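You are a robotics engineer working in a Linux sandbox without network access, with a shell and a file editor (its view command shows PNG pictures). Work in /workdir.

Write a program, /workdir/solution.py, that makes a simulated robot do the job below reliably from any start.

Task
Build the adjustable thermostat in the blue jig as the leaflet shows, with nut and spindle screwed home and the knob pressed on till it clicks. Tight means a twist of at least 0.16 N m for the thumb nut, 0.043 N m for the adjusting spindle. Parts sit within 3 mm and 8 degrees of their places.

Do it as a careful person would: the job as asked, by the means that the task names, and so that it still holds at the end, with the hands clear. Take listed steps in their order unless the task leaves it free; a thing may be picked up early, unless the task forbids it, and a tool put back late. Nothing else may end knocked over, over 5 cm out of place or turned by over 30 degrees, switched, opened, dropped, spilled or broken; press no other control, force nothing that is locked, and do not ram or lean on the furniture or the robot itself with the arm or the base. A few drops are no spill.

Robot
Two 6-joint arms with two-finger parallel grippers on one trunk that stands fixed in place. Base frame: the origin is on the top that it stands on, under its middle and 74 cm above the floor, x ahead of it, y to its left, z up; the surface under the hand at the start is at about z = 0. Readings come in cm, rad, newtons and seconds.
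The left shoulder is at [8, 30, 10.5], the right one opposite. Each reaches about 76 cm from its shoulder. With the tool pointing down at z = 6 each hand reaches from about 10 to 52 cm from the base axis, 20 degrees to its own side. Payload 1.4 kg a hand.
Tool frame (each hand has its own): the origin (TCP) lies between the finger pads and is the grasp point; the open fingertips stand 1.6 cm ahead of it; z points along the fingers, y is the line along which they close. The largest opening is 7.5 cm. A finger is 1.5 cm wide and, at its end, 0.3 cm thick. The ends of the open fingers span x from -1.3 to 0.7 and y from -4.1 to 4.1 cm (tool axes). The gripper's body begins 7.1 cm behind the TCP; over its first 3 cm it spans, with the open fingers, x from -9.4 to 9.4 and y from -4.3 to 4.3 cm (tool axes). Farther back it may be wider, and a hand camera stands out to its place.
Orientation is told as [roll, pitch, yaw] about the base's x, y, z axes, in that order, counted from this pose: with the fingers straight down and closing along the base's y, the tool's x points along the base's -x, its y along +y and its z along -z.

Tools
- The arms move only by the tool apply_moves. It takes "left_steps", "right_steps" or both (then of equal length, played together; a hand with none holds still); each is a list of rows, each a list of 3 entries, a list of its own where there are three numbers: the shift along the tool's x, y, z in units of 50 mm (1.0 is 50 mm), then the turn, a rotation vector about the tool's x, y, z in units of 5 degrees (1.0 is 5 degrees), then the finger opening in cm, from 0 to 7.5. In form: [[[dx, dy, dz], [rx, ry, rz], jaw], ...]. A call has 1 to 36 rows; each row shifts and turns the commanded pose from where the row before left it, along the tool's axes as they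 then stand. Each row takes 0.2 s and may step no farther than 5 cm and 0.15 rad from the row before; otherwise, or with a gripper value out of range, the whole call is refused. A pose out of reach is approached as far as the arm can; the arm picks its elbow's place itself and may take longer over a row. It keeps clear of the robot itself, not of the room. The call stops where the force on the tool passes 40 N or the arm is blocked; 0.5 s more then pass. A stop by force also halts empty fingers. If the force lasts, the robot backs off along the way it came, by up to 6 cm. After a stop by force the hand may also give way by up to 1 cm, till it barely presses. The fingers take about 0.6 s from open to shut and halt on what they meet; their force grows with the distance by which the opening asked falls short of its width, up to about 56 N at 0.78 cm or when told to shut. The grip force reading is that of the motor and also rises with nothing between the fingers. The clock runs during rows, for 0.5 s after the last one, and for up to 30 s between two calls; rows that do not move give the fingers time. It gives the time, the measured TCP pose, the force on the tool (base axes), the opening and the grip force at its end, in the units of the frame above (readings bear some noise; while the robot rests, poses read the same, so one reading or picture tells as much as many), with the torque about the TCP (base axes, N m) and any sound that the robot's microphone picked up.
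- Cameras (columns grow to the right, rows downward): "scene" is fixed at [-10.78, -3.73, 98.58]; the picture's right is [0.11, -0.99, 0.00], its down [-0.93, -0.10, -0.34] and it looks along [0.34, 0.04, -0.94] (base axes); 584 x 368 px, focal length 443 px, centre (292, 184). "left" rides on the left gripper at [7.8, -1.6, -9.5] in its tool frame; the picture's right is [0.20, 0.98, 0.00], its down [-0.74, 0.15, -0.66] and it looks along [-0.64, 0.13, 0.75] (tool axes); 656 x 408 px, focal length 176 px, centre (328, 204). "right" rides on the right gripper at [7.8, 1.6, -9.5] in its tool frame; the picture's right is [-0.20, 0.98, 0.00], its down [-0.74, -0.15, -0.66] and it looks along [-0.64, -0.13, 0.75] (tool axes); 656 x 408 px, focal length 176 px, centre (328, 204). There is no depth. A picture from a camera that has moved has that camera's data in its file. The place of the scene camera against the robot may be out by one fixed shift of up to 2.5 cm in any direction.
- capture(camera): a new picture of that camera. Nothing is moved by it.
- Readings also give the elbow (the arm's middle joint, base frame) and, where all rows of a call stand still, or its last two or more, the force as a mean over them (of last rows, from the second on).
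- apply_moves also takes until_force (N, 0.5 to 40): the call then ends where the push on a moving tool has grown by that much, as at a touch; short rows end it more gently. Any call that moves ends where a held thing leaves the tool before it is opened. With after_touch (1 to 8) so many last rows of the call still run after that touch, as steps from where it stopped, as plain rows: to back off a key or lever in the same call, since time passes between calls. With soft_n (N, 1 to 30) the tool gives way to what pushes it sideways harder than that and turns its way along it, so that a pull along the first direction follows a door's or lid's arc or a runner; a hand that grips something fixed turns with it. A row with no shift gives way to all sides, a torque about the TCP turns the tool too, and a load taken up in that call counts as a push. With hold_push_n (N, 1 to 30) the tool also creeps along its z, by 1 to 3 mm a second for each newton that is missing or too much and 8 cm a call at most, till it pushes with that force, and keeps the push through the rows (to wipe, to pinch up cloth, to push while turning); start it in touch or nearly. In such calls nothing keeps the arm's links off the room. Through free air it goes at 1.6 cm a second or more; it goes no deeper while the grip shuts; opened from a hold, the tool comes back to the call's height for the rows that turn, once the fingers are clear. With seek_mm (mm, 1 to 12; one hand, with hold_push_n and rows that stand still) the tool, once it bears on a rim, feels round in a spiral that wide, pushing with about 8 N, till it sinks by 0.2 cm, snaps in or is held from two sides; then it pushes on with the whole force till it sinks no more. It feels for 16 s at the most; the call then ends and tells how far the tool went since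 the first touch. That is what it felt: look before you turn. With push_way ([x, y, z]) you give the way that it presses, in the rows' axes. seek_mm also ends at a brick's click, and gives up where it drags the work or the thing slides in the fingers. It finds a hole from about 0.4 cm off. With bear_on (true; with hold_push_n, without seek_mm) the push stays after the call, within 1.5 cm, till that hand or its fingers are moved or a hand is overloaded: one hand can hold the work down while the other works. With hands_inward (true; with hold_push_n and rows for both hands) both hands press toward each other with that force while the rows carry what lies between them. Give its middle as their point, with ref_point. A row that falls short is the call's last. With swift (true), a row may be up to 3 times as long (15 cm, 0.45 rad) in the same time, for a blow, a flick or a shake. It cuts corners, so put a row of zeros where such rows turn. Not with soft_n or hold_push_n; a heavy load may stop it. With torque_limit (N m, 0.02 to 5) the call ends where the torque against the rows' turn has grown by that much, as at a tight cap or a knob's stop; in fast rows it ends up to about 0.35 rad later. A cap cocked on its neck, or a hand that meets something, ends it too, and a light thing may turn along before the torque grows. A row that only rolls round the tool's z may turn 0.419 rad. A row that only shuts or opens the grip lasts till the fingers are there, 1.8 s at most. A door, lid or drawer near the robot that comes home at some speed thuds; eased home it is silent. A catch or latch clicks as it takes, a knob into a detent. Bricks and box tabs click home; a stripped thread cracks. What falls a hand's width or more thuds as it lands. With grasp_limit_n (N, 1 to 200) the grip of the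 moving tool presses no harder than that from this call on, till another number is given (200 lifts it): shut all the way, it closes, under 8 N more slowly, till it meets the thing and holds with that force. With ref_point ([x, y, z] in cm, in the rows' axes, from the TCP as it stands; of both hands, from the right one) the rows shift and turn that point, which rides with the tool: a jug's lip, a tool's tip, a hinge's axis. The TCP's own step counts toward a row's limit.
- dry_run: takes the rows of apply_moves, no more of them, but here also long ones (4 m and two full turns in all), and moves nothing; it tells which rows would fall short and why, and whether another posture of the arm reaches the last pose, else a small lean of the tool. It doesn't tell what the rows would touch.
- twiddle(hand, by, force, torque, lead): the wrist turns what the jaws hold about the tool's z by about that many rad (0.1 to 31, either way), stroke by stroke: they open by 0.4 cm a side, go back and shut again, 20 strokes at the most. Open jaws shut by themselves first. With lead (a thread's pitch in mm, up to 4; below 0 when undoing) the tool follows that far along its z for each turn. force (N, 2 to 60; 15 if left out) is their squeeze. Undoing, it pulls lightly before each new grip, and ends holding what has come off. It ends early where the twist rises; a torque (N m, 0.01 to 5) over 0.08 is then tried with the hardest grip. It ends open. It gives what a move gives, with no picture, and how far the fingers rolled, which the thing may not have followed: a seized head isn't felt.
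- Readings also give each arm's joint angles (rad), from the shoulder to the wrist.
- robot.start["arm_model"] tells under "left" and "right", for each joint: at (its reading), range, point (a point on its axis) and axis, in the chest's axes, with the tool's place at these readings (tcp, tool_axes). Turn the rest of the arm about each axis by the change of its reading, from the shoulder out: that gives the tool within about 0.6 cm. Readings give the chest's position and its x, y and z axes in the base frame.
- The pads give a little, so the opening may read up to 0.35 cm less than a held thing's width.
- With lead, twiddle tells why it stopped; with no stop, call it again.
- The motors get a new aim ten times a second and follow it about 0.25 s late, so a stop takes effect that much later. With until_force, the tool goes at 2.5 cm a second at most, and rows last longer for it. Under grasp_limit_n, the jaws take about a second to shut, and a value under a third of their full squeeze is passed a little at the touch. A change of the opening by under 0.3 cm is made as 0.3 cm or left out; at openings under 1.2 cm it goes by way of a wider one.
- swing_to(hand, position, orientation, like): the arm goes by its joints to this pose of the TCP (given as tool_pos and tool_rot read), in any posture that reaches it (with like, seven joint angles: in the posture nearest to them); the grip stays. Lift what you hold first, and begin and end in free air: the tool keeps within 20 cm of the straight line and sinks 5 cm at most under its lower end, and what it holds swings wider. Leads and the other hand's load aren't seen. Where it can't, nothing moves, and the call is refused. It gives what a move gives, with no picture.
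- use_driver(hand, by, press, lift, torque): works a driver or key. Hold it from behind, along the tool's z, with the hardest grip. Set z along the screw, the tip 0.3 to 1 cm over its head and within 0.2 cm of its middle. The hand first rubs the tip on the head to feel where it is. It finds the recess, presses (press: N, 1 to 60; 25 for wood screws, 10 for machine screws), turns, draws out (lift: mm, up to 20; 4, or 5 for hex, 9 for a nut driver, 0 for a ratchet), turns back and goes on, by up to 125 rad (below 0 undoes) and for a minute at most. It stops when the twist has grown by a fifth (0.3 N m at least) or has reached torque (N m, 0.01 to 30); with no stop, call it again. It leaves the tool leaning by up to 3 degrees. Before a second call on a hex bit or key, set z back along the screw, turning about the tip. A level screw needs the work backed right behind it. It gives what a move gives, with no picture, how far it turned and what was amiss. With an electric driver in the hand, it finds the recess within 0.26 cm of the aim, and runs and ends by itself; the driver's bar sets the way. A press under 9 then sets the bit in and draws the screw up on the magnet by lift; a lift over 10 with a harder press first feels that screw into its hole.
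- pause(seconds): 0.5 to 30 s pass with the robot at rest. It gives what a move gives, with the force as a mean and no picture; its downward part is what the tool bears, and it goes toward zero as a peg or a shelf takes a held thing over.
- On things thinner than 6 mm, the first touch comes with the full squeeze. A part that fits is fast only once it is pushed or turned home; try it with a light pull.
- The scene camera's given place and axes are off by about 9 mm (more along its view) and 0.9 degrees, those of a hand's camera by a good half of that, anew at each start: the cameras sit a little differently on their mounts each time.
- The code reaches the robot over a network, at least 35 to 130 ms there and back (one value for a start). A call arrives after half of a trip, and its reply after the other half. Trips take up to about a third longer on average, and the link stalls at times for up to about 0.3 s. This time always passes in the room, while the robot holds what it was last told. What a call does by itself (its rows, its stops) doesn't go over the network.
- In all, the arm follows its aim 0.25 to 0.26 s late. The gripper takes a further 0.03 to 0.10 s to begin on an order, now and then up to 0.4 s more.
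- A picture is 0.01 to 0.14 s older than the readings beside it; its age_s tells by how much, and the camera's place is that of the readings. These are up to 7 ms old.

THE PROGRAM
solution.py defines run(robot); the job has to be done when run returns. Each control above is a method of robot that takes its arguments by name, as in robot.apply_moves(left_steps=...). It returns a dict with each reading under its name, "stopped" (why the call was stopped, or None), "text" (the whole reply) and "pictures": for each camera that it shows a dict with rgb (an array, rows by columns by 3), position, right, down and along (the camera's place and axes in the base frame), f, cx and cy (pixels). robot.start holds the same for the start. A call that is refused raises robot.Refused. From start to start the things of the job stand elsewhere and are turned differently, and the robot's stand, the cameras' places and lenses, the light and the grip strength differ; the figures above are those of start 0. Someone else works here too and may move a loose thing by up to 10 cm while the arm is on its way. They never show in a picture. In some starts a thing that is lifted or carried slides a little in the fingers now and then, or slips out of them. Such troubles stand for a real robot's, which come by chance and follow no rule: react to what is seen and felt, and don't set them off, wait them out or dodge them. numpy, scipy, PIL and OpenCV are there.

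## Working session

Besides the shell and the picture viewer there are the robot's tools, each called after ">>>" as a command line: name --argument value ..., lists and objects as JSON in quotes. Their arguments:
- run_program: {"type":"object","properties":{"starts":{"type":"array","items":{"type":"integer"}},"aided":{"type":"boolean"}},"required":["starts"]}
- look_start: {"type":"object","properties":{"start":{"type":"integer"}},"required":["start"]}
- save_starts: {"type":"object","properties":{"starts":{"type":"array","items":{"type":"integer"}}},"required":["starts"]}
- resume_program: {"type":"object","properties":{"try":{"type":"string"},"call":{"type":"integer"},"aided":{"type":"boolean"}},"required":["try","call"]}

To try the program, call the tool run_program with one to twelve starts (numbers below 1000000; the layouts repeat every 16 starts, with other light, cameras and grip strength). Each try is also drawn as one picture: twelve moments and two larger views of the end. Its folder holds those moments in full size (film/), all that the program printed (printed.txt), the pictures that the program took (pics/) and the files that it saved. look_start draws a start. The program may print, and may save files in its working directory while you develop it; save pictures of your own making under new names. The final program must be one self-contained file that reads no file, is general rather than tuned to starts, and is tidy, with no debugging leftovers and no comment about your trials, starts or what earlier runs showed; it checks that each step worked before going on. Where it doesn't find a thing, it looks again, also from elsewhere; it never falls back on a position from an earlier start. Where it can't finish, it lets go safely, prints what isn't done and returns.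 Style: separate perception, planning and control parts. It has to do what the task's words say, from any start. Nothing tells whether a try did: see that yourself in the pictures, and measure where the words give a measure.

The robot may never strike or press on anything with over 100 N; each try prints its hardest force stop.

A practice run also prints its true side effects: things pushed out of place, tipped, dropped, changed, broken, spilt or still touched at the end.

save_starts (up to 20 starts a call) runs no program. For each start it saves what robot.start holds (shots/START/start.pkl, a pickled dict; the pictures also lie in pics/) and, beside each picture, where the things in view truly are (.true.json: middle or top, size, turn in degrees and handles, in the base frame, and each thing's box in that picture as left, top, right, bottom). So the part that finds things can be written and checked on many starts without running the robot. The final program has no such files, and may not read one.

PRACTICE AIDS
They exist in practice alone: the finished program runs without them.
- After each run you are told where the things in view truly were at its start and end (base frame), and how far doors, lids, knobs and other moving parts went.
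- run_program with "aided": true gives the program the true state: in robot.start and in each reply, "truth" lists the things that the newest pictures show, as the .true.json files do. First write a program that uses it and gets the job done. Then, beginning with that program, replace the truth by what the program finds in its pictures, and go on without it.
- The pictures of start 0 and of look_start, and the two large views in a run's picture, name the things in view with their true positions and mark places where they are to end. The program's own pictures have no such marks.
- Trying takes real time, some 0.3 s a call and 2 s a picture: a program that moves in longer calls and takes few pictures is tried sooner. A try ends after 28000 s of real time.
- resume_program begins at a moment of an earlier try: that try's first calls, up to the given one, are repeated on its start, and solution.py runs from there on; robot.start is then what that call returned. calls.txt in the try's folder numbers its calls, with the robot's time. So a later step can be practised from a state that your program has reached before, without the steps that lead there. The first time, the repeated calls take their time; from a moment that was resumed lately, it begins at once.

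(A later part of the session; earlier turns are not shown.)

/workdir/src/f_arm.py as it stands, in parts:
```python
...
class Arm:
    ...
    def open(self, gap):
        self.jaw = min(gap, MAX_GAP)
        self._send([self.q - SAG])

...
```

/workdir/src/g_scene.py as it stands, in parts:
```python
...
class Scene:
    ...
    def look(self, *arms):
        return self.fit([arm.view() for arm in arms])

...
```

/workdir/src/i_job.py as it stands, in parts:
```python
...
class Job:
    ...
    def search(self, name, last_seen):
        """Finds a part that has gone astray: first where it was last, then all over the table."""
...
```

>>> run_program --starts '[2,3,4,5,6,7,8,10,11,12,13,14]' --aided true

```text
start 2: the program ran to its end; ended at 1680 s after 1744 calls; force stops 0; side effects: none; picture: runs/026_start2/film.png
truly, at the start (base frame, cm): thermostat bracket middle [12.1, 0.4, 2.1], turned 0.0 degrees; bimetal strip middle [20.4, 25.8, 1.8], turned -90.0 degrees; ceramic push pin middle [37.1, 17.5, 0.7], turned -155.0 degrees; square ceramic tube middle [23.5, 16.0, 1.0], turned -2.0 degrees; ceramic spacer middle [20.5, -9.6, 2.7], turned -90.0 degrees; copper contact blade middle [25.0, 25.7, 1.6], turned -85.0 degrees; ceramic spacer middle [20.5, -14.0, 2.7], turned -90.0 degrees; brass contact blade middle [30.4, 25.8, 1.4], turned -93.0 degrees; ceramic spacer middle [28.2, -14.1, 1.9], turned -73.0 degrees; steel bridge middle [34.5, 25.4, 1.8], turned -92.0 degrees; washer middle [24.2, -10.8, 1.7], turned -98.0 degrees; red stop ring middle [25.3, -18.4, 2.6], turned -90.0 degrees; adjusting spindle middle [37.2, -16.3, 0.9], turned 143.0 degrees; black knob middle [31.4, 4.2, 0.9], turned -24.0 degrees; stiff-lead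 thermostat middle [32.6, -36.2, 4.7], turned -84.0 degrees; stiff-lead thermostat middle [32.6, -42.3, 4.7], turned -103.0 degrees
truly, at the end (base frame, cm): thermostat bracket middle [22.4, 6.0, 4.0], turned -90.0 degrees; bimetal strip middle [22.7, 6.2, 2.8], turned -83.0 degrees; ceramic push pin middle [24.9, 5.6, 2.4], turned -128.0 degrees; ceramic spacer middle [22.4, 8.0, 4.3], turned 166.0 degrees; copper contact blade middle [22.4, 7.7, 3.3], turned -90.0 degrees; ceramic spacer middle [22.4, 8.0, 3.6], turned -54.0 degrees; brass contact blade middle [22.4, 7.3, 3.8], turned -89.0 degrees; ceramic spacer middle [22.4, 8.1, 2.8], turned 48.0 degrees; steel bridge middle [22.4, 5.6, 5.0], turned -90.0 degrees; washer middle [22.4, 8.1, 4.9], turned 144.0 degrees; red stop ring middle [25.3, -18.4, 2.6], turned -90.0 degrees; thumb nut middle [22.5, 8.1, 6.1], turned -35.0 degrees; adjusting spindle middle [37.2, -16.3, 0.9], turned 143.0 degrees; black knob middle [31.4, 4.2, 0.9], turned -24.0 degrees; thermostat leaflet middle [53.8, 11.9, 13.3], turned -96.0 degrees; stiff-lead thermostat middle [32.6, -36.2, 4.7], turned -84.0 degrees
[1730 1646s] END 12

start 3: the program ran to its end; ended at 2043 s after 1858 calls; force stops 0; side effects: none; picture: runs/026_start3/film.png
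truly, at the start (base frame, cm): thermostat bracket middle [41.6, -24.5, 2.1], turned -58.0 degrees; bimetal strip middle [20.9, 25.6, 1.8], turned -88.0 degrees; ceramic spacer middle [20.5, -9.6, 2.7], turned -90.0 degrees; copper contact blade middle [24.6, 26.8, 1.6], turned -86.0 degrees; ceramic spacer middle [27.2, -14.2, 1.9], turned -75.0 degrees; brass contact blade middle [28.2, 26.5, 1.4], turned -90.0 degrees; ceramic spacer middle [20.5, -18.4, 2.7], turned -90.0 degrees; steel bridge middle [34.3, 25.9, 1.8], turned -85.0 degrees; washer middle [25.3, -9.6, 2.5], turned -90.0 degrees; red stop ring middle [25.3, -18.4, 2.6], turned -90.0 degrees; thumb nut middle [14.4, -24.2, 0.6], turned 17.0 degrees; adjusting spindle middle [32.3, 15.4, 0.9], turned 85.0 degrees; black knob middle [9.4, 13.3, 0.9], turned 143.0 degrees; stiff-lead thermostat middle [32.6, -36.2, 4.7], turned -84.0 degrees; stiff-lead thermostat middle [32.6, -42.3, 4.7], turned -103.0 degrees; stiff-lead thermostat middle [26.4, -36.1, 4.7], turned -77.0 degrees
truly, at the end (base frame, cm): thermostat bracket middle [22.5, 6.0, 4.0], turned -90.0 degrees; bimetal strip middle [22.5, 6.2, 2.8], turned -88.0 degrees; ceramic push pin middle [22.6, 4.0, 3.2], turned 162.0 degrees; ceramic spacer middle [22.5, 8.0, 3.6], turned -180.0 degrees; copper contact blade middle [22.5, 7.8, 3.3], turned -90.0 degrees; ceramic spacer middle [22.4, 8.1, 4.3], turned 42.0 degrees; brass contact blade middle [22.5, 7.3, 3.8], turned -89.0 degrees; ceramic spacer middle [22.5, 8.0, 2.8], turned -118.0 degrees; steel bridge middle [22.4, 5.5, 5.0], turned -90.0 degrees; washer middle [22.4, 8.1, 4.9], turned 12.0 degrees; red stop ring middle [25.3, -18.4, 2.6], turned -90.0 degrees; thumb nut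 middle [22.5, 8.1, 6.1], turned -14.0 degrees; adjusting spindle middle [32.3, 15.4, 0.9], turned 85.0 degrees; black knob middle [9.4, 13.3, 0.9], turned 143.0 degrees; stiff-lead thermostat middle [26.4, -36.1, 4.7], turned -77.0 degrees; thermostat leaflet middle [49.4, 4.2, 13.3], turned -86.0 degrees
Trying again to fit the spacer: the spacer is not where it was.
[1842 1713s] END 12

start 4: the program ran to its end; ended at 1161 s after 1087 calls; force stops 0; side effects: none; picture: runs/026_start4/film.png
truly, at the start (base frame, cm): thermostat bracket middle [9.9, 12.4, 2.1], turned 90.0 degrees; bimetal strip middle [20.4, 30.8, 1.8], turned -90.0 degrees; square ceramic tube middle [28.0, -19.0, 1.0], turned 158.0 degrees; ceramic spacer middle [20.5, -4.6, 2.7], turned -90.0 degrees; copper contact blade middle [24.5, 30.1, 1.6], turned -90.0 degrees; ceramic spacer middle [27.5, -8.2, 1.9], turned -105.0 degrees; brass contact blade middle [29.2, 30.7, 1.4], turned -99.0 degrees; ceramic spacer middle [20.5, -13.4, 2.7], turned -90.0 degrees; steel bridge middle [34.5, 31.4, 1.8], turned -81.0 degrees; washer middle [25.3, -4.6, 2.5], turned -90.0 degrees; red stop ring middle [25.3, -13.4, 2.6], turned -90.0 degrees; thumb nut middle [31.0, 4.5, 0.6], turned 163.0 degrees; adjusting spindle middle [32.0, 17.4, 0.9], turned 108.0 degrees; black knob middle [39.0, -20.9, 0.9], turned -50.0 degrees; stiff-lead thermostat middle [32.6, -31.2, 4.7], turned -84.0 degrees; stiff-lead thermostat middle [32.6, -37.3, 4.7], turned -103.0 degrees
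truly, at the end (base frame, cm): thermostat bracket middle [22.5, 11.0, 4.0], turned -90.0 degrees; bimetal strip middle [22.5, 11.3, 2.8], turned -89.0 degrees; ceramic push pin middle [22.6, 9.0, 3.2], turned 106.0 degrees; square ceramic tube middle [22.5, 13.0, 3.6], turned -90.0 degrees; ceramic spacer middle [22.5, 13.1, 2.9], turned -51.0 degrees; copper contact blade middle [13.3, 14.3, 0.2], turned -89.0 degrees; ceramic spacer middle [27.5, -8.2, 1.9], turned -105.0 degrees; brass contact blade middle [29.2, 30.7, 1.4], turned -99.0 degrees; ceramic spacer middle [20.5, -13.4, 2.7], turned -90.0 degrees; steel bridge middle [34.5, 31.4, 1.8], turned -81.0 degrees; washer middle [25.3, -4.6, 2.5], turned -90.0 degrees; red stop ring middle [25.3, -13.4, 2.6], turned -90.0 degrees; thumb nut middle [31.0, 4.5, 0.6], turned 163.0 degrees; adjusting spindle middle [32.0, 17.4, 0.9], turned 108.0 degrees; black knob middle [39.0, -20.9, 0.9], turned -50.0 degrees; stiff-lead thermostat middle [32.6, -31.2, 4.7], turned -84.0 degrees
Trying again to fit the copper: the left arm fell short.
Trying again to fit the copper: no grip takes the copper to its seat.
Trying again to fit the copper: no grip takes the copper to its seat.
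Trying again to fit the copper: there is no clear way for the left arm.
Trying again to fit the copper: there is no clear way for the left arm.
Trying again to fit the copper: there is no clear way for the left arm.
[1087 1094s] Traceback (most recent call last):
  File "solution.py", line 8, in run
    for step in STEPS[:12]: job.carry_out(step)
                            ~~~~~~~~~~~~~^^^^^^
  File "/workdir/harness.py", line 62, in g
    t=time.time(); r=f(self,*a,**k)
                     ~^^^^^^^^^^^^^
  File "/workdir/src/i_job.py", line 442, in carry_out
    self.persist(f"fit the {step.name}", fit)
    ~~~~~~~~~~~~^^^^^^^^^^^^^^^^^^^^^^^^^^^^^
  File "/workdir/src/i_job.py", line 427, in persist
    raise Failure(f"it was not possible to {what}")
i_job.Failure: it was not possible to fit the copper

[1087 1094s] END 5

start 5: the program ran to its end; ended at 3462 s after 2579 calls; force stops 0; side effects: none; picture: runs/026_start5/film.png
truly, at the start (base frame, cm): thermostat bracket middle [43.5, -3.5, 2.1], turned -86.0 degrees; bimetal strip middle [25.2, 20.7, 1.8], turned -91.0 degrees; ceramic spacer middle [25.5, -14.6, 2.7], turned -90.0 degrees; copper contact blade middle [29.8, 21.0, 1.6], turned -90.0 degrees; ceramic spacer middle [27.8, -18.7, 1.9], turned -96.0 degrees; brass contact blade middle [34.4, 20.9, 1.4], turned -92.0 degrees; ceramic spacer middle [34.8, -23.2, 1.9], turned -52.0 degrees; steel bridge middle [38.5, 21.3, 1.8], turned -84.0 degrees; washer middle [33.9, -18.7, 1.7], turned -76.0 degrees; red stop ring middle [30.3, -23.4, 2.6], turned -90.0 degrees; thumb nut middle [22.9, 10.3, 0.6], turned 13.0 degrees; adjusting spindle middle [39.3, 9.8, 0.9], turned -35.0 degrees; black knob middle [34.6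, -4.3, 0.9], turned 62.0 degrees; stiff-lead thermostat middle [37.6, -41.2, 4.7], turned -84.0 degrees; stiff-lead thermostat middle [31.4, -41.1, 4.7], turned -77.0 degrees; stiff-lead thermostat middle [37.6, -47.3, 4.7], turned -103.0 degrees
truly, at the end (base frame, cm): thermostat bracket middle [27.5, 1.0, 4.0], turned -90.0 degrees; brass contact blade middle [27.4, 2.5, 3.8], turned -90.0 degrees; steel bridge middle [27.5, 0.6, 5.0], turned -89.0 degrees; red stop ring middle [30.3, -23.4, 2.6], turned -90.0 degrees; thumb nut middle [22.9, 10.3, 0.6], turned 13.0 degrees; adjusting spindle middle [39.3, 9.8, 0.9], turned -35.0 degrees; black knob middle [34.6, -4.3, 0.9], turned 62.0 degrees; stiff-lead thermostat middle [37.6, -41.2, 4.7], turned -84.0 degrees; stiff-lead thermostat middle [31.4, -41.1, 4.7], turned -77.0 degrees; stiff-lead thermostat middle [25.2, -41.0, 4.7], turned -94.0 degrees; thermostat leaflet middle [60.8, 1.8, 13.3], turned -96.0 degrees
Trying again to fit the washer: the washer is not where it was.
Trying again to fit the washer: the washer is not on its seat.
Trying again to fit the washer: the washer is nowhere to be seen.
Trying again to fit the washer: the washer is nowhere to be seen.
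Trying again to fit the washer: the washer is nowhere to be seen.
Trying again to fit the washer: the washer is nowhere to be seen.
[2572 2369s] Traceback (most recent call last):
  File "solution.py", line 8, in run
    for step in STEPS[:12]: job.carry_out(step)
                            ~~~~~~~~~~~~~^^^^^^
  File "/workdir/harness.py", line 62, in g
    t=time.time(); r=f(self,*a,**k)
                     ~^^^^^^^^^^^^^
  File "/workdir/src/i_job.py", line 442, in carry_out
    self.persist(f"fit the {step.name}", fit)
    ~~~~~~~~~~~~^^^^^^^^^^^^^^^^^^^^^^^^^^^^^
  File "/workdir/src/i_job.py", line 427, in persist
    raise Failure(f"it was not possible to {what}")
i_job.Failure: it was not possible to fit the washer

[2572 2369s] END 10

start 6: the program ran to its end; ended at 4048 s after 2831 calls; force stops 0; side effects: none; picture: runs/026_start6/film.png
truly, at the start (base frame, cm): thermostat bracket middle [41.9, -8.8, 2.1], turned -61.0 degrees; bimetal strip middle [25.4, 20.8, 1.8], turned -90.0 degrees; ceramic spacer middle [30.4, -18.5, 1.9], turned -98.0 degrees; copper contact blade middle [29.1, 20.5, 1.6], turned -95.0 degrees; ceramic spacer middle [25.5, -19.0, 2.7], turned -90.0 degrees; brass contact blade middle [34.2, 20.8, 1.4], turned -90.0 degrees; ceramic spacer middle [34.4, -22.9, 1.9], turned -93.0 degrees; steel bridge middle [38.9, 21.6, 1.8], turned -101.0 degrees; washer middle [33.8, -18.5, 1.7], turned -90.0 degrees; red stop ring middle [30.3, -23.4, 2.6], turned -90.0 degrees; thumb nut middle [44.7, -0.7, 0.6], turned 144.0 degrees; adjusting spindle middle [18.7, 11.2, 0.9], turned -52.0 degrees; black knob middle [33.3, -5.9, 0.9], turned 63.0 degrees; stiff-lead thermostat middle [37.6, -41.2, 4.7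], turned -84.0 degrees; stiff-lead thermostat middle [31.4, -41.1, 4.7], turned -77.0 degrees; stiff-lead thermostat middle [37.6, -47.3, 4.7], turned -103.0 degrees
truly, at the end (base frame, cm): thermostat bracket middle [27.5, 1.0, 4.0], turned -90.0 degrees; bimetal strip middle [27.5, 1.3, 2.8], turned -89.0 degrees; brass contact blade middle [27.5, 2.3, 3.8], turned -90.0 degrees; steel bridge middle [27.5, 0.5, 5.0], turned -89.0 degrees; red stop ring middle [30.3, -23.4, 2.6], turned -90.0 degrees; thumb nut middle [44.7, -0.7, 0.6], turned 144.0 degrees; adjusting spindle middle [18.7, 11.2, 0.9], turned -52.0 degrees; black knob middle [33.3, -5.9, 0.9], turned 63.0 degrees; thermostat leaflet middle [58.9, 5.0, 13.3], turned -90.0 degrees
Trying again to fit the washer: the washer is not on its seat.
Trying again to fit the washer: the washer is nowhere to be seen.
Trying again to fit the washer: the washer is nowhere to be seen.
Trying again to fit the washer: the washer is nowhere to be seen.
Trying again to fit the washer: the washer is nowhere to be seen.
Trying again to fit the washer: there is no clear way for the right arm.
[2831 2616s] Traceback (most recent call last):
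  File "solution.py", line 8, in run
    for step in STEPS[:12]: job.carry_out(step)
                            ~~~~~~~~~~~~~^^^^^^
  File "/workdir/harness.py", line 62, in g
    t=time.time(); r=f(self,*a,**k)
                     ~^^^^^^^^^^^^^
  File "/workdir/src/i_job.py", line 442, in carry_out
    self.persist(f"fit the {step.name}", fit)
    ~~~~~~~~~~~~^^^^^^^^^^^^^^^^^^^^^^^^^^^^^
  File "/workdir/src/i_job.py", line 427, in persist
    raise Failure(f"it was not possible to {what}")
i_job.Failure: it was not possible to fit the washer

[2831 2616s] END 10

start 7: the program ran to its end; ended at 4293 s after 3177 calls; force stops 0; side effects: none; picture: runs/026_start7/film.png
truly, at the start (base frame, cm): thermostat bracket middle [11.8, 5.9, 2.1], turned -4.0 degrees; bimetal strip middle [19.5, 20.5, 1.8], turned -84.0 degrees; ceramic push pin middle [37.0, 1.1, 0.7], turned -6.0 degrees; square ceramic tube middle [33.6, 14.5, 1.0], turned -137.0 degrees; ceramic spacer middle [20.5, -14.6, 2.7], turned -90.0 degrees; copper contact blade middle [23.2, 19.8, 1.6], turned -91.0 degrees; ceramic spacer middle [29.3, -22.0, 1.9], turned -92.0 degrees; brass contact blade middle [28.6, 21.5, 1.4], turned -90.0 degrees; ceramic spacer middle [23.7, -18.7, 1.9], turned -119.0 degrees; steel bridge middle [34.2, 22.0, 1.8], turned -86.0 degrees; washer middle [30.6, -16.8, 1.7], turned -107.0 degrees; red stop ring middle [25.3, -23.4, 2.6], turned -90.0 degrees; thumb nut middle [40.6, -19.8, 0.6], turned -171.0 degrees; adjusting spindle middle [16.5, -24.5, 0.9], turned 51.0 degrees; black knob middle [19.8, -32.4, 0.9], turned -50.0 degrees; stiff-lead thermostat middle [32.6, -41.2, 4.7], turned -84.0 degrees
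truly, at the end (base frame, cm): thermostat bracket middle [22.5, 1.0, 4.0], turned -90.0 degrees; bimetal strip middle [22.6, 1.2, 2.8], turned -87.0 degrees; ceramic spacer middle [22.5, 3.1, 2.8], turned -157.0 degrees; copper contact blade middle [22.6, 2.8, 3.3], turned -89.0 degrees; ceramic spacer middle [22.5, 3.1, 3.6], turned -129.0 degrees; brass contact blade middle [22.6, 2.4, 3.8], turned -87.0 degrees; ceramic spacer middle [22.5, 3.1, 4.3], turned -150.0 degrees; steel bridge middle [22.5, 0.6, 5.0], turned -90.0 degrees; washer middle [22.5, 3.1, 4.9], turned -151.0 degrees; red stop ring middle [25.3, -23.4, 2.6], turned -90.0 degrees; thumb nut middle [40.6, -19.8, 0.6], turned -171.0 degrees; adjusting spindle middle [16.5, -24.5, 0.9], turned 51.0 degrees; black knob middle [19.8, -32.4, 0.9], turned -50.0 degrees; stiff-lead thermostat middle [32.6, -41.2, 4.7], turned -84.0 degrees; stiff-lead thermostat middle [26.4, -41.1, 4.7], turned -77.0 degrees; stiff-lead thermostat middle [32.6, -47.3, 4.7], turned -103.0 degrees
Trying again to fit the bracket: the bracket is not where it was.
Trying again to fit the washer: the washer is not on its seat.
Trying again to fit the washer: the washer is nowhere to be seen.
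Trying again to fit the washer: the washer is nowhere to be seen.
Trying again to fit the washer: the washer is nowhere to be seen.
Trying again to fit the washer: the washer is nowhere to be seen.
Trying again to fit the washer: the washer is nowhere to be seen.
[3169 2829s] Traceback (most recent call last):
  File "solution.py", line 8, in run
    for step in STEPS[:12]: job.carry_out(step)
                            ~~~~~~~~~~~~~^^^^^^
  File "/workdir/harness.py", line 62, in g
    t=time.time(); r=f(self,*a,**k)
                     ~^^^^^^^^^^^^^
  File "/workdir/src/i_job.py", line 442, in carry_out
    self.persist(f"fit the {step.name}", fit)
    ~~~~~~~~~~~~^^^^^^^^^^^^^^^^^^^^^^^^^^^^^
  File "/workdir/src/i_job.py", line 427, in persist
    raise Failure(f"it was not possible to {what}")
i_job.Failure: it was not possible to fit the washer

[3169 2829s] END 10

start 8: the program ran to its end; ended at 3377 s after 2205 calls; force stops 0; side effects: none; picture: runs/026_start8/film.png
truly, at the start (base frame, cm): thermostat bracket middle [37.3, -7.5, 2.1], turned 107.0 degrees; bimetal strip middle [19.3, 25.6, 1.8], turned -87.0 degrees; ceramic spacer middle [25.8, -14.2, 1.9], turned -109.0 degrees; copper contact blade middle [24.5, 25.5, 1.6], turned -92.0 degrees; ceramic spacer middle [20.5, -14.0, 2.7], turned -90.0 degrees; brass contact blade middle [29.2, 25.8, 1.4], turned -90.0 degrees; ceramic spacer middle [20.5, -18.4, 2.7], turned -90.0 degrees; steel bridge middle [34.0, 25.2, 1.8], turned -94.0 degrees; red stop ring middle [25.3, -18.4, 2.6], turned -90.0 degrees; thumb nut middle [11.4, 14.1, 0.6], turned -165.0 degrees; adjusting spindle middle [29.2, 11.3, 0.9], turned 179.0 degrees; black knob middle [35.9, 2.7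, 0.9], turned 101.0 degrees; stiff-lead thermostat middle [32.6, -36.2, 4.7], turned -84.0 degrees; stiff-lead thermostat middle [32.6, -42.3, 4.7], turned -103.0 degrees; stiff-lead thermostat middle [26.4, -36.1, 4.7], turned -77.0 degrees; stiff-lead thermostat middle [26.4, -42.4, 4.7], turned -97.0 degrees
truly, at the end (base frame, cm): thermostat bracket middle [22.5, 6.0, 4.0], turned -90.0 degrees; bimetal strip middle [22.6, 6.2, 2.8], turned -89.0 degrees; square ceramic tube middle [16.2, -19.4, 1.0], turned 45.0 degrees; ceramic spacer middle [25.8, -14.2, 1.9], turned -109.0 degrees; copper contact blade middle [24.5, 25.5, 1.6], turned -92.0 degrees; ceramic spacer middle [20.5, -14.0, 2.7], turned -90.0 degrees; brass contact blade middle [29.2, 25.8, 1.4], turned -90.0 degrees; ceramic spacer middle [20.5, -18.4, 2.7], turned -90.0 degrees; steel bridge middle [34.0, 25.2, 1.8], turned -94.0 degrees; red stop ring middle [25.3, -18.4, 2.6], turned -90.0 degrees; thumb nut middle [11.4, 14.1, 0.6], turned -165.0 degrees; adjusting spindle middle [29.2, 11.3, 0.9], turned 179.0 degrees; black knob middle [35.9, 2.7, 0.9], turned 101.0 degrees; stiff-lead thermostat middle [32.6, -36.2, 4.7], turned -84.0 degrees; stiff-lead thermostat middle [32.6, -42.3, 4.7], turned -103.0 degrees; thermostat leaflet middle [55.7, 6.1, 13.3], turned -83.0 degrees
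Trying again to fit the pin: the pin is not on its seat.
Trying again to fit the pin: the pin is nowhere to be seen.
Trying again to fit the pin: the pin is nowhere to be seen.
Trying again to fit the pin: the pin is nowhere to be seen.
Trying again to fit the pin: the pin is nowhere to be seen.
Trying again to fit the pin: the pin is nowhere to be seen.
[2198 2107s] Traceback (most recent call last):
  File "solution.py", line 8, in run
    for step in STEPS[:12]: job.carry_out(step)
                            ~~~~~~~~~~~~~^^^^^^
  File "/workdir/harness.py", line 62, in g
    t=time.time(); r=f(self,*a,**k)
                     ~^^^^^^^^^^^^^
  File "/workdir/src/i_job.py", line 442, in carry_out
    self.persist(f"fit the {step.name}", fit)
    ~~~~~~~~~~~~^^^^^^^^^^^^^^^^^^^^^^^^^^^^^
  File "/workdir/src/i_job.py", line 427, in persist
    raise Failure(f"it was not possible to {what}")
i_job.Failure: it was not possible to fit the pin

[2198 2107s] END 2

start 10: the program ran to its end; ended at 245 s after 148 calls; force stops 0; side effects: none; picture: runs/026_start10/film.png
truly, at the start (base frame, cm): thermostat bracket middle [19.0, -8.1, 2.1], turned 37.0 degrees; bimetal strip middle [25.4, 20.8, 1.8], turned -90.0 degrees; square ceramic tube middle [45.7, -11.3, 1.0], turned 134.0 degrees; ceramic spacer middle [25.5, -14.6, 2.7], turned -90.0 degrees; copper contact blade middle [28.8, 20.9, 1.6], turned -91.0 degrees; ceramic spacer middle [35.0, -19.3, 1.9], turned -84.0 degrees; brass contact blade middle [33.5, 21.1, 1.4], turned -94.0 degrees; ceramic spacer middle [25.5, -19.0, 2.7], turned -89.0 degrees; steel bridge middle [38.3, 21.5, 1.8], turned -99.0 degrees; washer middle [31.4, -15.5, 1.7], turned -96.0 degrees; red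 stop ring middle [30.3, -23.4, 2.6], turned -90.0 degrees; thumb nut middle [35.4, 12.8, 0.6], turned 50.0 degrees; adjusting spindle middle [46.5, 5.2, 0.9], turned -80.0 degrees; black knob middle [36.0, -7.5, 0.9], turned 116.0 degrees; stiff-lead thermostat middle [37.6, -41.2, 4.7], turned -84.0 degrees; stiff-lead thermostat middle [31.4, -41.1, 4.7], turned -77.0 degrees
truly, at the end (base frame, cm): thermostat bracket middle [19.0, -8.1, 2.1], turned 37.0 degrees; bimetal strip middle [25.4, 20.8, 1.8], turned -90.0 degrees; square ceramic tube middle [45.7, -11.3, 1.0], turned 134.0 degrees; ceramic spacer middle [25.5, -14.6, 2.7], turned -90.0 degrees; copper contact blade middle [28.8, 20.9, 1.6], turned -91.0 degrees; ceramic spacer middle [35.0, -19.3, 1.9], turned -84.0 degrees; brass contact blade middle [33.5, 21.1, 1.4], turned -94.0 degrees; ceramic spacer middle [25.5, -19.0, 2.7], turned -89.0 degrees; steel bridge middle [38.3, 21.5, 1.8], turned -99.0 degrees; red stop ring middle [30.3, -23.4, 2.6], turned -90.0 degrees; thumb nut middle [35.4, 12.8, 0.6], turned 50.0 degrees; adjusting spindle middle [46.5, 5.2, 0.9], turned -80.0 degrees; black knob middle [36.0, -7.5, 0.9], turned 116.0 degrees
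[146 253s] ^^^^^^^^^^^^^^^^^^^^^^^^^^^^^^^^^^^^^^^^^^^^^^^^^^^^^^^^^^^^^^^^^^^^^^^^^^^^^^^^^^^^^^^^^^^^^^^
  File "/workdir/src/i_job.py", line 147, in find_parts
    stills = self.survey(area, 6.0, (18, 27), (0.9, 1.4))
  File "/workdir/src/i_job.py", line 135, in survey
    self.park(self.rig.other(arm))
    ~~~~~~~~~^^^^^^^^^^^^^^^^^^^^^
  File "/workdir/src/i_job.py", line 62, in park
    self.go(arm, PARKED)
    ~~~~~~~^^^^^^^^^^^^^
  File "/workdir/src/i_job.py", line 57, in go
    raise Setback(f"there is no clear way for the {arm.side} arm")
f_arm.Setback: there is no clear way for the right arm

[146 253s] END 0

start 11: the program ran to its end; ended at 1744 s after 1727 calls; force stops 0; side effects: none; picture: runs/026_start11/film.png
truly, at the start (base frame, cm): thermostat bracket middle [35.7, -8.3, 2.1], turned 36.0 degrees; bimetal strip middle [24.2, 15.9, 1.8], turned -89.0 degrees; square ceramic tube middle [30.7, -15.9, 1.0], turned -103.0 degrees; ceramic spacer middle [35.2, -21.9, 1.9], turned -56.0 degrees; ceramic spacer middle [25.5, -24.0, 2.7], turned -90.0 degrees; brass contact blade middle [34.1, 16.2, 1.4], turned -93.0 degrees; ceramic spacer middle [25.5, -28.4, 2.7], turned -90.0 degrees; steel bridge middle [38.6, 16.0, 1.8], turned -90.0 degrees; washer middle [28.9, -21.7, 1.7], turned -96.0 degrees; red stop ring middle [30.3, -28.4, 2.6], turned -90.0 degrees; thumb nut middle [41.1, -23.1, 0.6], turned -102.0 degrees; adjusting spindle middle [42.1, 3.2, 0.9], turned 46.0 degrees; black knob middle [34.8, -1.1, 0.9], turned -49.0 degrees; stiff-lead thermostat middle [37.6, -46.2, 4.7], turned -84.0 degrees; stiff-lead thermostat middle [31.4, -46.1, 4.7], turned -77.0 degrees; stiff-lead thermostat middle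 [25.2, -46.0, 4.7], turned -94.0 degrees
truly, at the end (base frame, cm): thermostat bracket middle [27.5, -4.0, 4.0], turned -90.0 degrees; bimetal strip middle [27.5, -3.7, 2.8], turned -88.0 degrees; ceramic spacer middle [27.4, -1.8, 3.6], turned 54.0 degrees; copper contact blade middle [27.4, -2.1, 3.3], turned -89.0 degrees; ceramic spacer middle [27.5, -1.9, 2.8], turned -11.0 degrees; steel bridge middle [27.4, -4.4, 5.0], turned -91.0 degrees; red stop ring middle [30.3, -28.4, 2.6], turned -90.0 degrees; thumb nut middle [41.1, -23.1, 0.6], turned -102.0 degrees; adjusting spindle middle [42.1, 3.2, 0.9], turned 46.0 degrees; black knob middle [34.8, -1.1, 0.9], turned -49.0 degrees; thermostat leaflet middle [59.6, -2.7, 13.3], turned -96.0 degrees
Trying again to fit the washer: the washer is not on its seat.
Trying again to fit the washer: there is no clear way for the left arm.
Trying again to fit the washer: there is no clear way for the left arm.
Trying again to fit the washer: there is no clear way for the left arm.
Trying again to fit the washer: there is no clear way for the left arm.
Trying again to fit the washer: there is no clear way for the left arm.
[1727 1634s] Traceback (most recent call last):
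  File "solution.py", line 8, in run
    for step in STEPS[:12]: job.carry_out(step)
                            ~~~~~~~~~~~~~^^^^^^
  File "/workdir/harness.py", line 62, in g
    t=time.time(); r=f(self,*a,**k)
                     ~^^^^^^^^^^^^^
  File "/workdir/src/i_job.py", line 442, in carry_out
    self.persist(f"fit the {step.name}", fit)
    ~~~~~~~~~~~~^^^^^^^^^^^^^^^^^^^^^^^^^^^^^
  File "/workdir/src/i_job.py", line 427, in persist
    raise Failure(f"it was not possible to {what}")
i_job.Failure: it was not possible to fit the washer

[1727 1634s] END 10

start 12: the program ran to its end; ended at 2176 s after 2105 calls; force stops 0; side effects: none; picture: runs/026_start12/film.png
truly, at the start (base frame, cm): thermostat bracket middle [13.9, 14.2, 2.1], turned -22.0 degrees; bimetal strip middle [19.2, 24.1, 1.7], turned -88.0 degrees; square ceramic tube middle [40.4, 15.5, 1.0], turned -71.0 degrees; ceramic spacer middle [24.3, -13.5, 1.9], turned -86.0 degrees; copper contact blade middle [22.9, 26.5, 1.6], turned -86.0 degrees; ceramic spacer middle [20.5, -14.0, 2.7], turned -90.0 degrees; brass contact blade middle [29.2, 25.8, 1.4], turned -90.0 degrees; ceramic spacer middle [31.3, -13.9, 1.9], turned -63.0 degrees; steel bridge middle [32.9, 26.4, 1.8], turned -87.0 degrees; red stop ring middle [25.3, -18.4, 2.6], turned -90.0 degrees; thumb nut middle [35.3, -2.1, 0.6], turned 121.0 degrees; adjusting spindle middle [13.9, -5.5, 0.9], turned 155.0 degrees; black knob middle [33.5, -25.1, 0.9], turned -126.0 degrees; stiff-lead thermostat middle [32.6, -36.2, 4.7], turned -84.0 degrees; stiff-lead thermostat middle [32.6, -42.3, 4.7], turned -103.0 degrees; stiff-lead thermostat middle [26.4, -36.1, 4.7], turned -77.0 degrees
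truly, at the end (base frame, cm): thermostat bracket middle [22.5, 6.0, 4.0], turned -90.0 degrees; bimetal strip middle [22.6, 6.2, 2.8], turned -88.0 degrees; ceramic spacer middle [22.6, 8.0, 3.6], turned -169.0 degrees; copper contact blade middle [22.5, 7.7, 3.3], turned -90.0 degrees; ceramic spacer middle [22.5, 8.0, 2.8], turned 22.0 degrees; brass contact blade middle [22.5, 7.3, 3.8], turned -90.0 degrees; ceramic spacer middle [22.6, 8.0, 4.3], turned 69.0 degrees; steel bridge middle [22.6, 5.5, 4.5], turned -90.0 degrees; red stop ring middle [25.3, -18.4, 2.6], turned -90.0 degrees; thumb nut middle [22.5, 8.1, 6.1], turned -137.0 degrees; adjusting spindle middle [13.9, -5.5, 0.9], turned 155.0 degrees; black knob middle [33.5, -25.1, 0.9], turned -126.0 degrees; stiff-lead thermostat middle [32.6, -36.2, 4.7], turned -84.0 degrees; stiff-lead thermostat middle [32.6, -42.3, 4.7], turned -103.0 degrees; stiff-lead thermostat middle [26.4, -36.1, 4.7], turned -77.0 degrees; thermostat leaflet middle [53.3, -4.8, 13.3], turned -87.0 degrees
Trying again to fit the spacer: the spacer is not where it was.
Trying again to fit the bridge: the left arm was stopped: stopped in row 6 (left hand): the held thing left the tool; the commanded pose is now the measured one.
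Trying again to fit the nut: the left arm fell short.
[2091 1760s] END 12

start 13: the program ran to its end; ended at 3679 s after 2829 calls; force stops 0; side effects: none; picture: runs/026_start13/film.png
truly, at the start (base frame, cm): thermostat bracket middle [10.0, -4.6, 2.1], turned -2.0 degrees; bimetal strip middle [20.4, 25.8, 1.8], turned -90.0 degrees; ceramic push pin middle [34.7, 11.5, 0.7], turned -55.0 degrees; square ceramic tube middle [37.3, -21.4, 1.0], turned -70.0 degrees; ceramic spacer middle [30.4, -12.6, 1.9], turned -93.0 degrees; copper contact blade middle [25.5, 26.0, 1.6], turned -90.0 degrees; ceramic spacer middle [25.2, -13.1, 1.9], turned -89.0 degrees; brass contact blade middle [29.2, 26.5, 1.4], turned -94.0 degrees; ceramic spacer middle [20.5, -18.4, 2.7], turned -90.0 degrees; steel bridge middle [33.6, 26.0, 1.8], turned -90.0 degrees; washer middle [25.3, -9.6, 2.5], turned -90.0 degrees; red stop ring middle [25.3, -18.4, 2.6], turned -90.0 degrees; thumb nut middle [32.5, -28.0, 0.6], turned -27.0 degrees; adjusting spindle middle [16.1, 8.4, 0.9], turned 73.0 degrees; black knob middle [9.1, -13.4, 0.9], turned 29.0 degrees; stiff-lead thermostat middle [32.6, -36.2, 4.7], turned -84.0 degrees
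truly, at the end (base frame, cm): thermostat bracket middle [22.5, 6.0, 4.0], turned -90.0 degrees; bimetal strip middle [22.5, 6.3, 2.8], turned -89.0 degrees; ceramic push pin middle [22.6, 4.0, 3.2], turned 99.0 degrees; square ceramic tube middle [37.3, -21.4, 1.0], turned -70.0 degrees; ceramic spacer middle [30.4, -12.6, 1.9], turned -93.0 degrees; copper contact blade middle [25.5, 26.0, 1.6], turned -90.0 degrees; ceramic spacer middle [30.9, -16.9, 1.9], turned -9.0 degrees; brass contact blade middle [29.2, 26.5, 1.4], turned -94.0 degrees; ceramic spacer middle [20.5, -18.4, 2.7], turned -90.0 degrees; steel bridge middle [33.6, 26.0, 1.8], turned -90.0 degrees; washer middle [25.3, -9.6, 2.5], turned -90.0 degrees; red stop ring middle [25.3, -18.4, 2.6], turned -90.0 degrees; thumb nut middle [32.5, -28.0, 0.6], turned -27.0 degrees; adjusting spindle middle [16.1, 8.4, 0.9], turned 73.0 degrees; black knob middle [9.1, -13.4, 0.9], turned 29.0 degrees; stiff-lead thermostat middle [32.6, -36.2, 4.7], turned -84.0 degrees
Trying again to fit the pin: there is no clear way for the right arm.
Trying again to fit the pin: the pin is nowhere to be seen.
Trying again to fit the pin: the pin is nowhere to be seen.
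Trying again to fit the pin: the pin is nowhere to be seen.
Trying again to fit the pin: the pin is nowhere to be seen.
Trying again to fit the pin: the pin is nowhere to be seen.
[2823 2463s] Traceback (most recent call last):
  File "solution.py", line 8, in run
    for step in STEPS[:12]: job.carry_out(step)
                            ~~~~~~~~~~~~~^^^^^^
  File "/workdir/harness.py", line 62, in g
    t=time.time(); r=f(self,*a,**k)
                     ~^^^^^^^^^^^^^
  File "/workdir/src/i_job.py", line 442, in carry_out
    self.persist(f"fit the {step.name}", fit)
    ~~~~~~~~~~~~^^^^^^^^^^^^^^^^^^^^^^^^^^^^^
  File "/workdir/src/i_job.py", line 427, in persist
    raise Failure(f"it was not possible to {what}")
i_job.Failure: it was not possible to fit the pin

[2823 2463s] END 2

start 14: the program ran to its end; ended at 4051 s after 2890 calls; force stops 0; side effects: none; picture: runs/026_start14/film.png
truly, at the start (base frame, cm): thermostat bracket middle [39.3, -5.3, 2.1], turned 77.0 degrees; bimetal strip middle [24.3, 20.3, 1.8], turned -91.0 degrees; ceramic push pin middle [27.2, -35.7, 0.7], turned 1.0 degrees; ceramic spacer middle [25.5, -14.6, 2.7], turned -90.0 degrees; copper contact blade middle [29.7, 20.6, 1.6], turned -89.0 degrees; ceramic spacer middle [35.3, -21.4, 1.9], turned -100.0 degrees; brass contact blade middle [33.7, 21.1, 1.4], turned -93.0 degrees; ceramic spacer middle [31.1, -18.5, 1.9], turned -89.0 degrees; steel bridge middle [38.0, 21.3, 1.8], turned -96.0 degrees; washer middle [36.1, -15.4, 1.7], turned -107.0 degrees; red stop ring middle [30.3, -23.4, 2.6], turned -90.0 degrees; thumb nut middle [17.1, -14.2, 0.6], turned 88.0 degrees; adjusting spindle middle [41.7, -20.1, 0.9], turned 5.0 degrees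; black knob middle [32.4, 3.0, 0.9], turned -165.0 degrees; stiff-lead thermostat middle [37.6, -41.2, 4.7], turned -84.0 degrees; stiff-lead thermostat middle [31.4, -41.1, 4.7], turned -77.0 degrees
truly, at the end (base frame, cm): thermostat bracket middle [27.5, 1.0, 4.0], turned -90.0 degrees; bimetal strip middle [27.6, 1.3, 2.8], turned -87.0 degrees; ceramic spacer middle [27.5, 3.0, 4.3], turned 42.0 degrees; copper contact blade middle [27.5, 2.8, 3.3], turned -88.0 degrees; ceramic spacer middle [27.5, 3.1, 2.8], turned -149.0 degrees; brass contact blade middle [27.5, 2.4, 3.8], turned -91.0 degrees; ceramic spacer middle [27.5, 3.0, 3.6], turned -149.0 degrees; steel bridge middle [27.5, 0.6, 5.0], turned -90.0 degrees; washer middle [27.6, 3.1, 4.9], turned 160.0 degrees; red stop ring middle [30.3, -23.4, 2.6], turned -90.0 degrees; thumb nut middle [17.1, -14.2, 0.6], turned 88.0 degrees; adjusting spindle middle [41.7, -20.1, 0.9], turned 5.0 degrees; black knob middle [32.4, 3.0, 0.9], turned -165.0 degrees; stiff-lead thermostat middle [37.6, -41.2, 4.7], turned -84.0 degrees; stiff-lead thermostat middle [31.4, -41.1, 4.7], turned -77.0 degrees; stiff-lead thermostat middle [25.2, -41.0, 4.7], turned -94.0 degrees
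Trying again to fit the washer: the washer is not on its seat.
Trying again to fit the washer: the washer is nowhere to be seen.
Trying again to fit the washer: the washer is nowhere to be seen.
Trying again to fit the washer: the washer is nowhere to be seen.
Trying again to fit the washer: the washer is nowhere to be seen.
Trying again to fit the washer: the washer is nowhere to be seen.
[2884 2768s] Traceback (most recent call last):
  File "solution.py", line 8, in run
    for step in STEPS[:12]: job.carry_out(step)
                            ~~~~~~~~~~~~~^^^^^^
  File "/workdir/harness.py", line 62, in g
    t=time.time(); r=f(self,*a,**k)
                     ~^^^^^^^^^^^^^
  File "/workdir/src/i_job.py", line 442, in carry_out
    self.persist(f"fit the {step.name}", fit)
    ~~~~~~~~~~~~^^^^^^^^^^^^^^^^^^^^^^^^^^^^^
  File "/workdir/src/i_job.py", line 427, in persist
    raise Failure(f"it was not possible to {what}")
i_job.Failure: it was not possible to fit the washer

[2884 2768s] END 10
```

```bash
cd /workdir
for k in 2 3 4 5 6 7 8 10 11 12 13 14; do echo "== $k"; grep -h "HOOK\|TEXT\|RECOVER" runs/026_start$k/log.txt | grep -v "nowhere\|out of reach.*zzz" | sed 's/"left joints.*//; s/"right joints.*//' | cut -c1-230 | head -4; done
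```

```text
== 2
== 3
[265 387s] TEXT apply_moves None ['right hand out of reach, approached as far as the arm can: row 6 (row 6: the arm would meet the other arm; short by 0.5 cm and 0.0 rad)', 
[890 905s] RECOVER the spacer is not where it was T[24.1, -13.8, 1.9] -78/0 z[1.6, 2.2]
== 4
[909 843s] TEXT apply_moves None ['left hand out of reach, approached as far as the arm can: row 1 (row 1: the arm would meet the other arm; short by 0.5 cm and 0.017 rad)', 
[910 848s] RECOVER the left arm fell short T[22.5, 12.7, 4.5] -90/3 z[4.2, 4.9]
[1010 962s] RECOVER no grip takes the copper to its seat T[13.3, 14.3, 0.2] -89/0 z[0.0, 0.4]
[1053 1019s] RECOVER no grip takes the copper to its seat T[13.3, 14.3, 0.2] -89/0 z[0.0, 0.4]
== 5
[1319 1175s] RECOVER the washer is not where it was T[36.8, -20.0, 1.7] -127/0 z[1.6, 1.8]
[1466 1317s] RECOVER the washer is not on its seat T[27.4, 3.1, 4.9] 5/0 z[4.8, 5.0]
== 6
[1442 1314s] RECOVER the washer is not on its seat T[27.5, 3.0, 4.9] -152/1 z[4.8, 5.0]
[2806 2593s] TEXT apply_moves None ["right hand out of reach, approached as far as the arm can: row 18 (row 18: the arm can't take that pose from this posture; short by 0.8 cm and 0.035 rad)", 
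[2831 2616s] RECOVER there is no clear way for the right arm T[27.5, 3.0, 4.9] -152/1 z[4.8, 5.0]
== 7
[328 427s] RECOVER the bracket is not where it was T[15.0, 13.7, 2.1] 6/0 z[0.0, 4.2]
[1667 1515s] RECOVER the washer is not on its seat T[22.5, 3.1, 4.9] -151/0 z[4.8, 5.0]
[2827 2529s] TEXT apply_moves None ["right hand out of reach, approached as far as the arm can: row 36 (row 36: the arm can't take that pose from this posture; short by 1.7 cm and 0.052 rad)", 
== 8
[657 709s] RECOVER the pin is not on its seat T[22.5, 3.6, 3.4] 176/64 z[2.8, 3.9]
[2175 2082s] TEXT apply_moves None ["right hand out of reach, approached as far as the arm can: row 15 (row 15: the arm can't take that pose from this posture; short by 1.0 cm and 0.035 rad)", 
== 10
[121 123s] TEXT apply_moves None ["right hand out of reach, approached as far as the arm can: row 34 (row 34: the arm can't take that pose from this posture; short by 1.7 cm and 0.052 rad)", 
== 11
[1464 1319s] RECOVER the washer is not on its seat T[27.5, -1.9, 4.9] -130/1 z[4.8, 5.0]
[1662 1503s] TEXT apply_moves None ["left hand out of reach, approached as far as the arm can: row 7 (row 7: the arm would meet the robot's body; short by 0.6 cm and 0.017 rad)", 
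[1725 1553s] RECOVER there is no clear way for the left arm T[27.5, -1.9, 4.9] -130/1 z[4.8, 5.0]
[1725 1572s] RECOVER there is no clear way for the left arm T[27.5, -1.9, 4.9] -130/1 z[4.8, 5.0]
== 12
[637 640s] RECOVER the spacer is not where it was T[28.2, -14.4, 1.9] -59/0 z[1.6, 2.2]
[1671 1377s] TEXT apply_moves stopped in row 6 (left hand): the held thing left the tool; the commanded pose is now the measured one [
[1672 1377s] RECOVER the left arm was stopped: stopped in row 6 (left hand): the held thing left the tool; the commanded pose is now the measured one T[29.5, 21.1, 0.6] -82/168 z[-0.5, 1.7]
[1939 1594s] TEXT apply_moves None ['left hand out of reach, approached as far as the arm can: row 5 (row 5: the arm would meet the other arm; short by 0.4 cm and 0.017 rad)', 
== 13
[1137 923s] RECOVER there is no clear way for the right arm T[22.6, 4.0, 3.2] 99/0 z[2.6, 3.9]
[1143 926s] TEXT apply_moves None ['right hand out of reach, approached as far as the arm can: row 1 (row 1: the arm would meet the other arm; short by 1.1 cm and 0.035 rad)', 
[1149 929s] TEXT apply_moves None ['right hand out of reach, approached as far as the arm can: row 1 (row 1: the arm would meet the other arm; short by 0.6 cm and 0.017 rad)', 
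== 14
[1586 1554s] RECOVER the washer is not on its seat T[27.6, 3.1, 4.9] 160/0 z[4.8, 5.0]
```

```bash
cd /workdir && cat > t15.py <<'E'
import re,glob,numpy as np,sys
for f in sorted(glob.glob(sys.argv[1]+'/log.txt')):
    prev=None; n=0
    for l in open(f):
        if 'PICKED' in l: n+=1
        m=re.search(r'look(\d+) (\w+)=([\d.]+)/(\d+).*HELD\[(\S+) (\S+) (\S+)\|(\S+)/(\S+)\]',l)
        if 'SEATED' in l or 'RECOVER' in l: prev=None
        if not m: continue
        v=np.array(m.groups()[4:],float); cur=(m.group(2),v)
        if abs(v[3]-v[4])>5 or v[3]>8 or (prev and prev[0]==cur[0] and abs(v[2]-prev[1][2])>2.5):
            print(f[5:16],m.group(1),m.group(2),m.group(3),m.group(4),v, prev and prev[1])
        prev=cur
    print(f,n,'picks')
E
./py t15.py 'runs/026*' | cut -c1-130 | head -50
```

```text
runs/026_start10/log.txt 0 picks
026_start11 133 brass 0.67 331 [ 1.  3. -2. 10.  2.] [-0.  3. -2.  2.  2.]
runs/026_start11/log.txt 11 picks
026_start12 39 bimet 0.94 138 [-2.  1. -1. 18. 17.] None
026_start12 205 bridg 0.77 247 [ -1.   3.  -6. 168.  14.] None
026_start12 206 bridg 0.71 386 [ -0.   2.  -6. 176.   3.] [ -1.   3.  -6. 168.  14.]
026_start12 207 bridg 0.68 365 [ -1.   2.  -5. 174.   0.] [ -0.   2.  -6. 176.   3.]
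026_start12 208 bridg 0.72 357 [ -1.   2.  -6. 173.   1.] [ -1.   2.  -5. 174.   0.]
026_start12 209 bridg 0.67 319 [ -1.   2.  -6. 174.   1.] [ -1.   2.  -6. 173.   1.]
runs/026_start12/log.txt 14 picks
runs/026_start13/log.txt 3 picks
runs/026_start14/log.txt 11 picks
026_start2/ 95 space 0.72 134 [-5. -1.  3.  2.  4.] [-6.  0. -0.  0.  1.]
026_start2/ 101 space 0.76 62 [-7. -0. -1.  2.  2.] [-5. -1.  2.  2.  2.]
026_start2/ 188 nut 0.57 134 [-6.  2. -0.  1.  8.] [-6.  3. -2.  1.  2.]
026_start2/ 189 nut 0.64 130 [-6.  2. -0.  1.  7.] [-6.  2. -0.  1.  8.]
026_start2/ 190 nut 0.64 130 [-7.  2. -1.  7.  1.] [-6.  2. -0.  1.  7.]
026_start2/ 192 nut 0.52 122 [-7. -0.  0.  7.  1.] [-7.  3. -1.  7.  2.]
026_start2/ 193 nut 0.57 119 [-7. -0.  0.  7.  1.] [-7. -0.  0.  7.  1.]
runs/026_start2/log.txt 13 picks
runs/026_start3/log.txt 12 picks
runs/026_start4/log.txt 6 picks
runs/026_start5/log.txt 11 picks
runs/026_start6/log.txt 11 picks
026_start7/ 172 bridg 0.78 395 [-6. -3. -1.  6.  0.] [-6. -3. -0.  1.  6.]
026_start7/ 173 bridg 0.78 377 [-7. -3. -1.  6.  0.] [-6. -3. -1.  6.  0.]
026_start7/ 174 bridg 0.78 388 [-6. -2. -1.  6.  0.] [-7. -3. -1.  6.  0.]
026_start7/ 175 bridg 0.78 394 [-6. -3. -1.  6.  0.] [-6. -2. -1.  6.  0.]
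runs/026_start7/log.txt 11 picks
026_start8/ 29 brack 0.78 427 [ 3.  0. -1.  1.  7.] [0. 0. 0. 0. 0.]
026_start8/ 30 brack 0.78 384 [ 2.  0. -2.  7.  1.] [ 3.  0. -1.  1.  7.]
026_start8/ 31 brack 0.83 384 [ 3. -0. -2.  7.  1.] [ 2.  0. -2.  7.  1.]
026_start8/ 32 brack 0.78 377 [ 2.  0. -2.  7.  1.] [ 3. -0. -2.  7.  1.]
026_start8/ 33 brack 0.79 379 [ 3.  0. -2.  7.  1.] [ 2.  0. -2.  7.  1.]
026_start8/ 48 bimet 0.45 304 [ 2. 11. -4. 14. 14.] [-1. 18. -0.  0.  0.]
026_start8/ 49 bimet 0.56 300 [ 1.  6. -0.  1.  2.] [ 2. 11. -4. 14. 14.]
runs/026_start8/log.txt 3 picks
```

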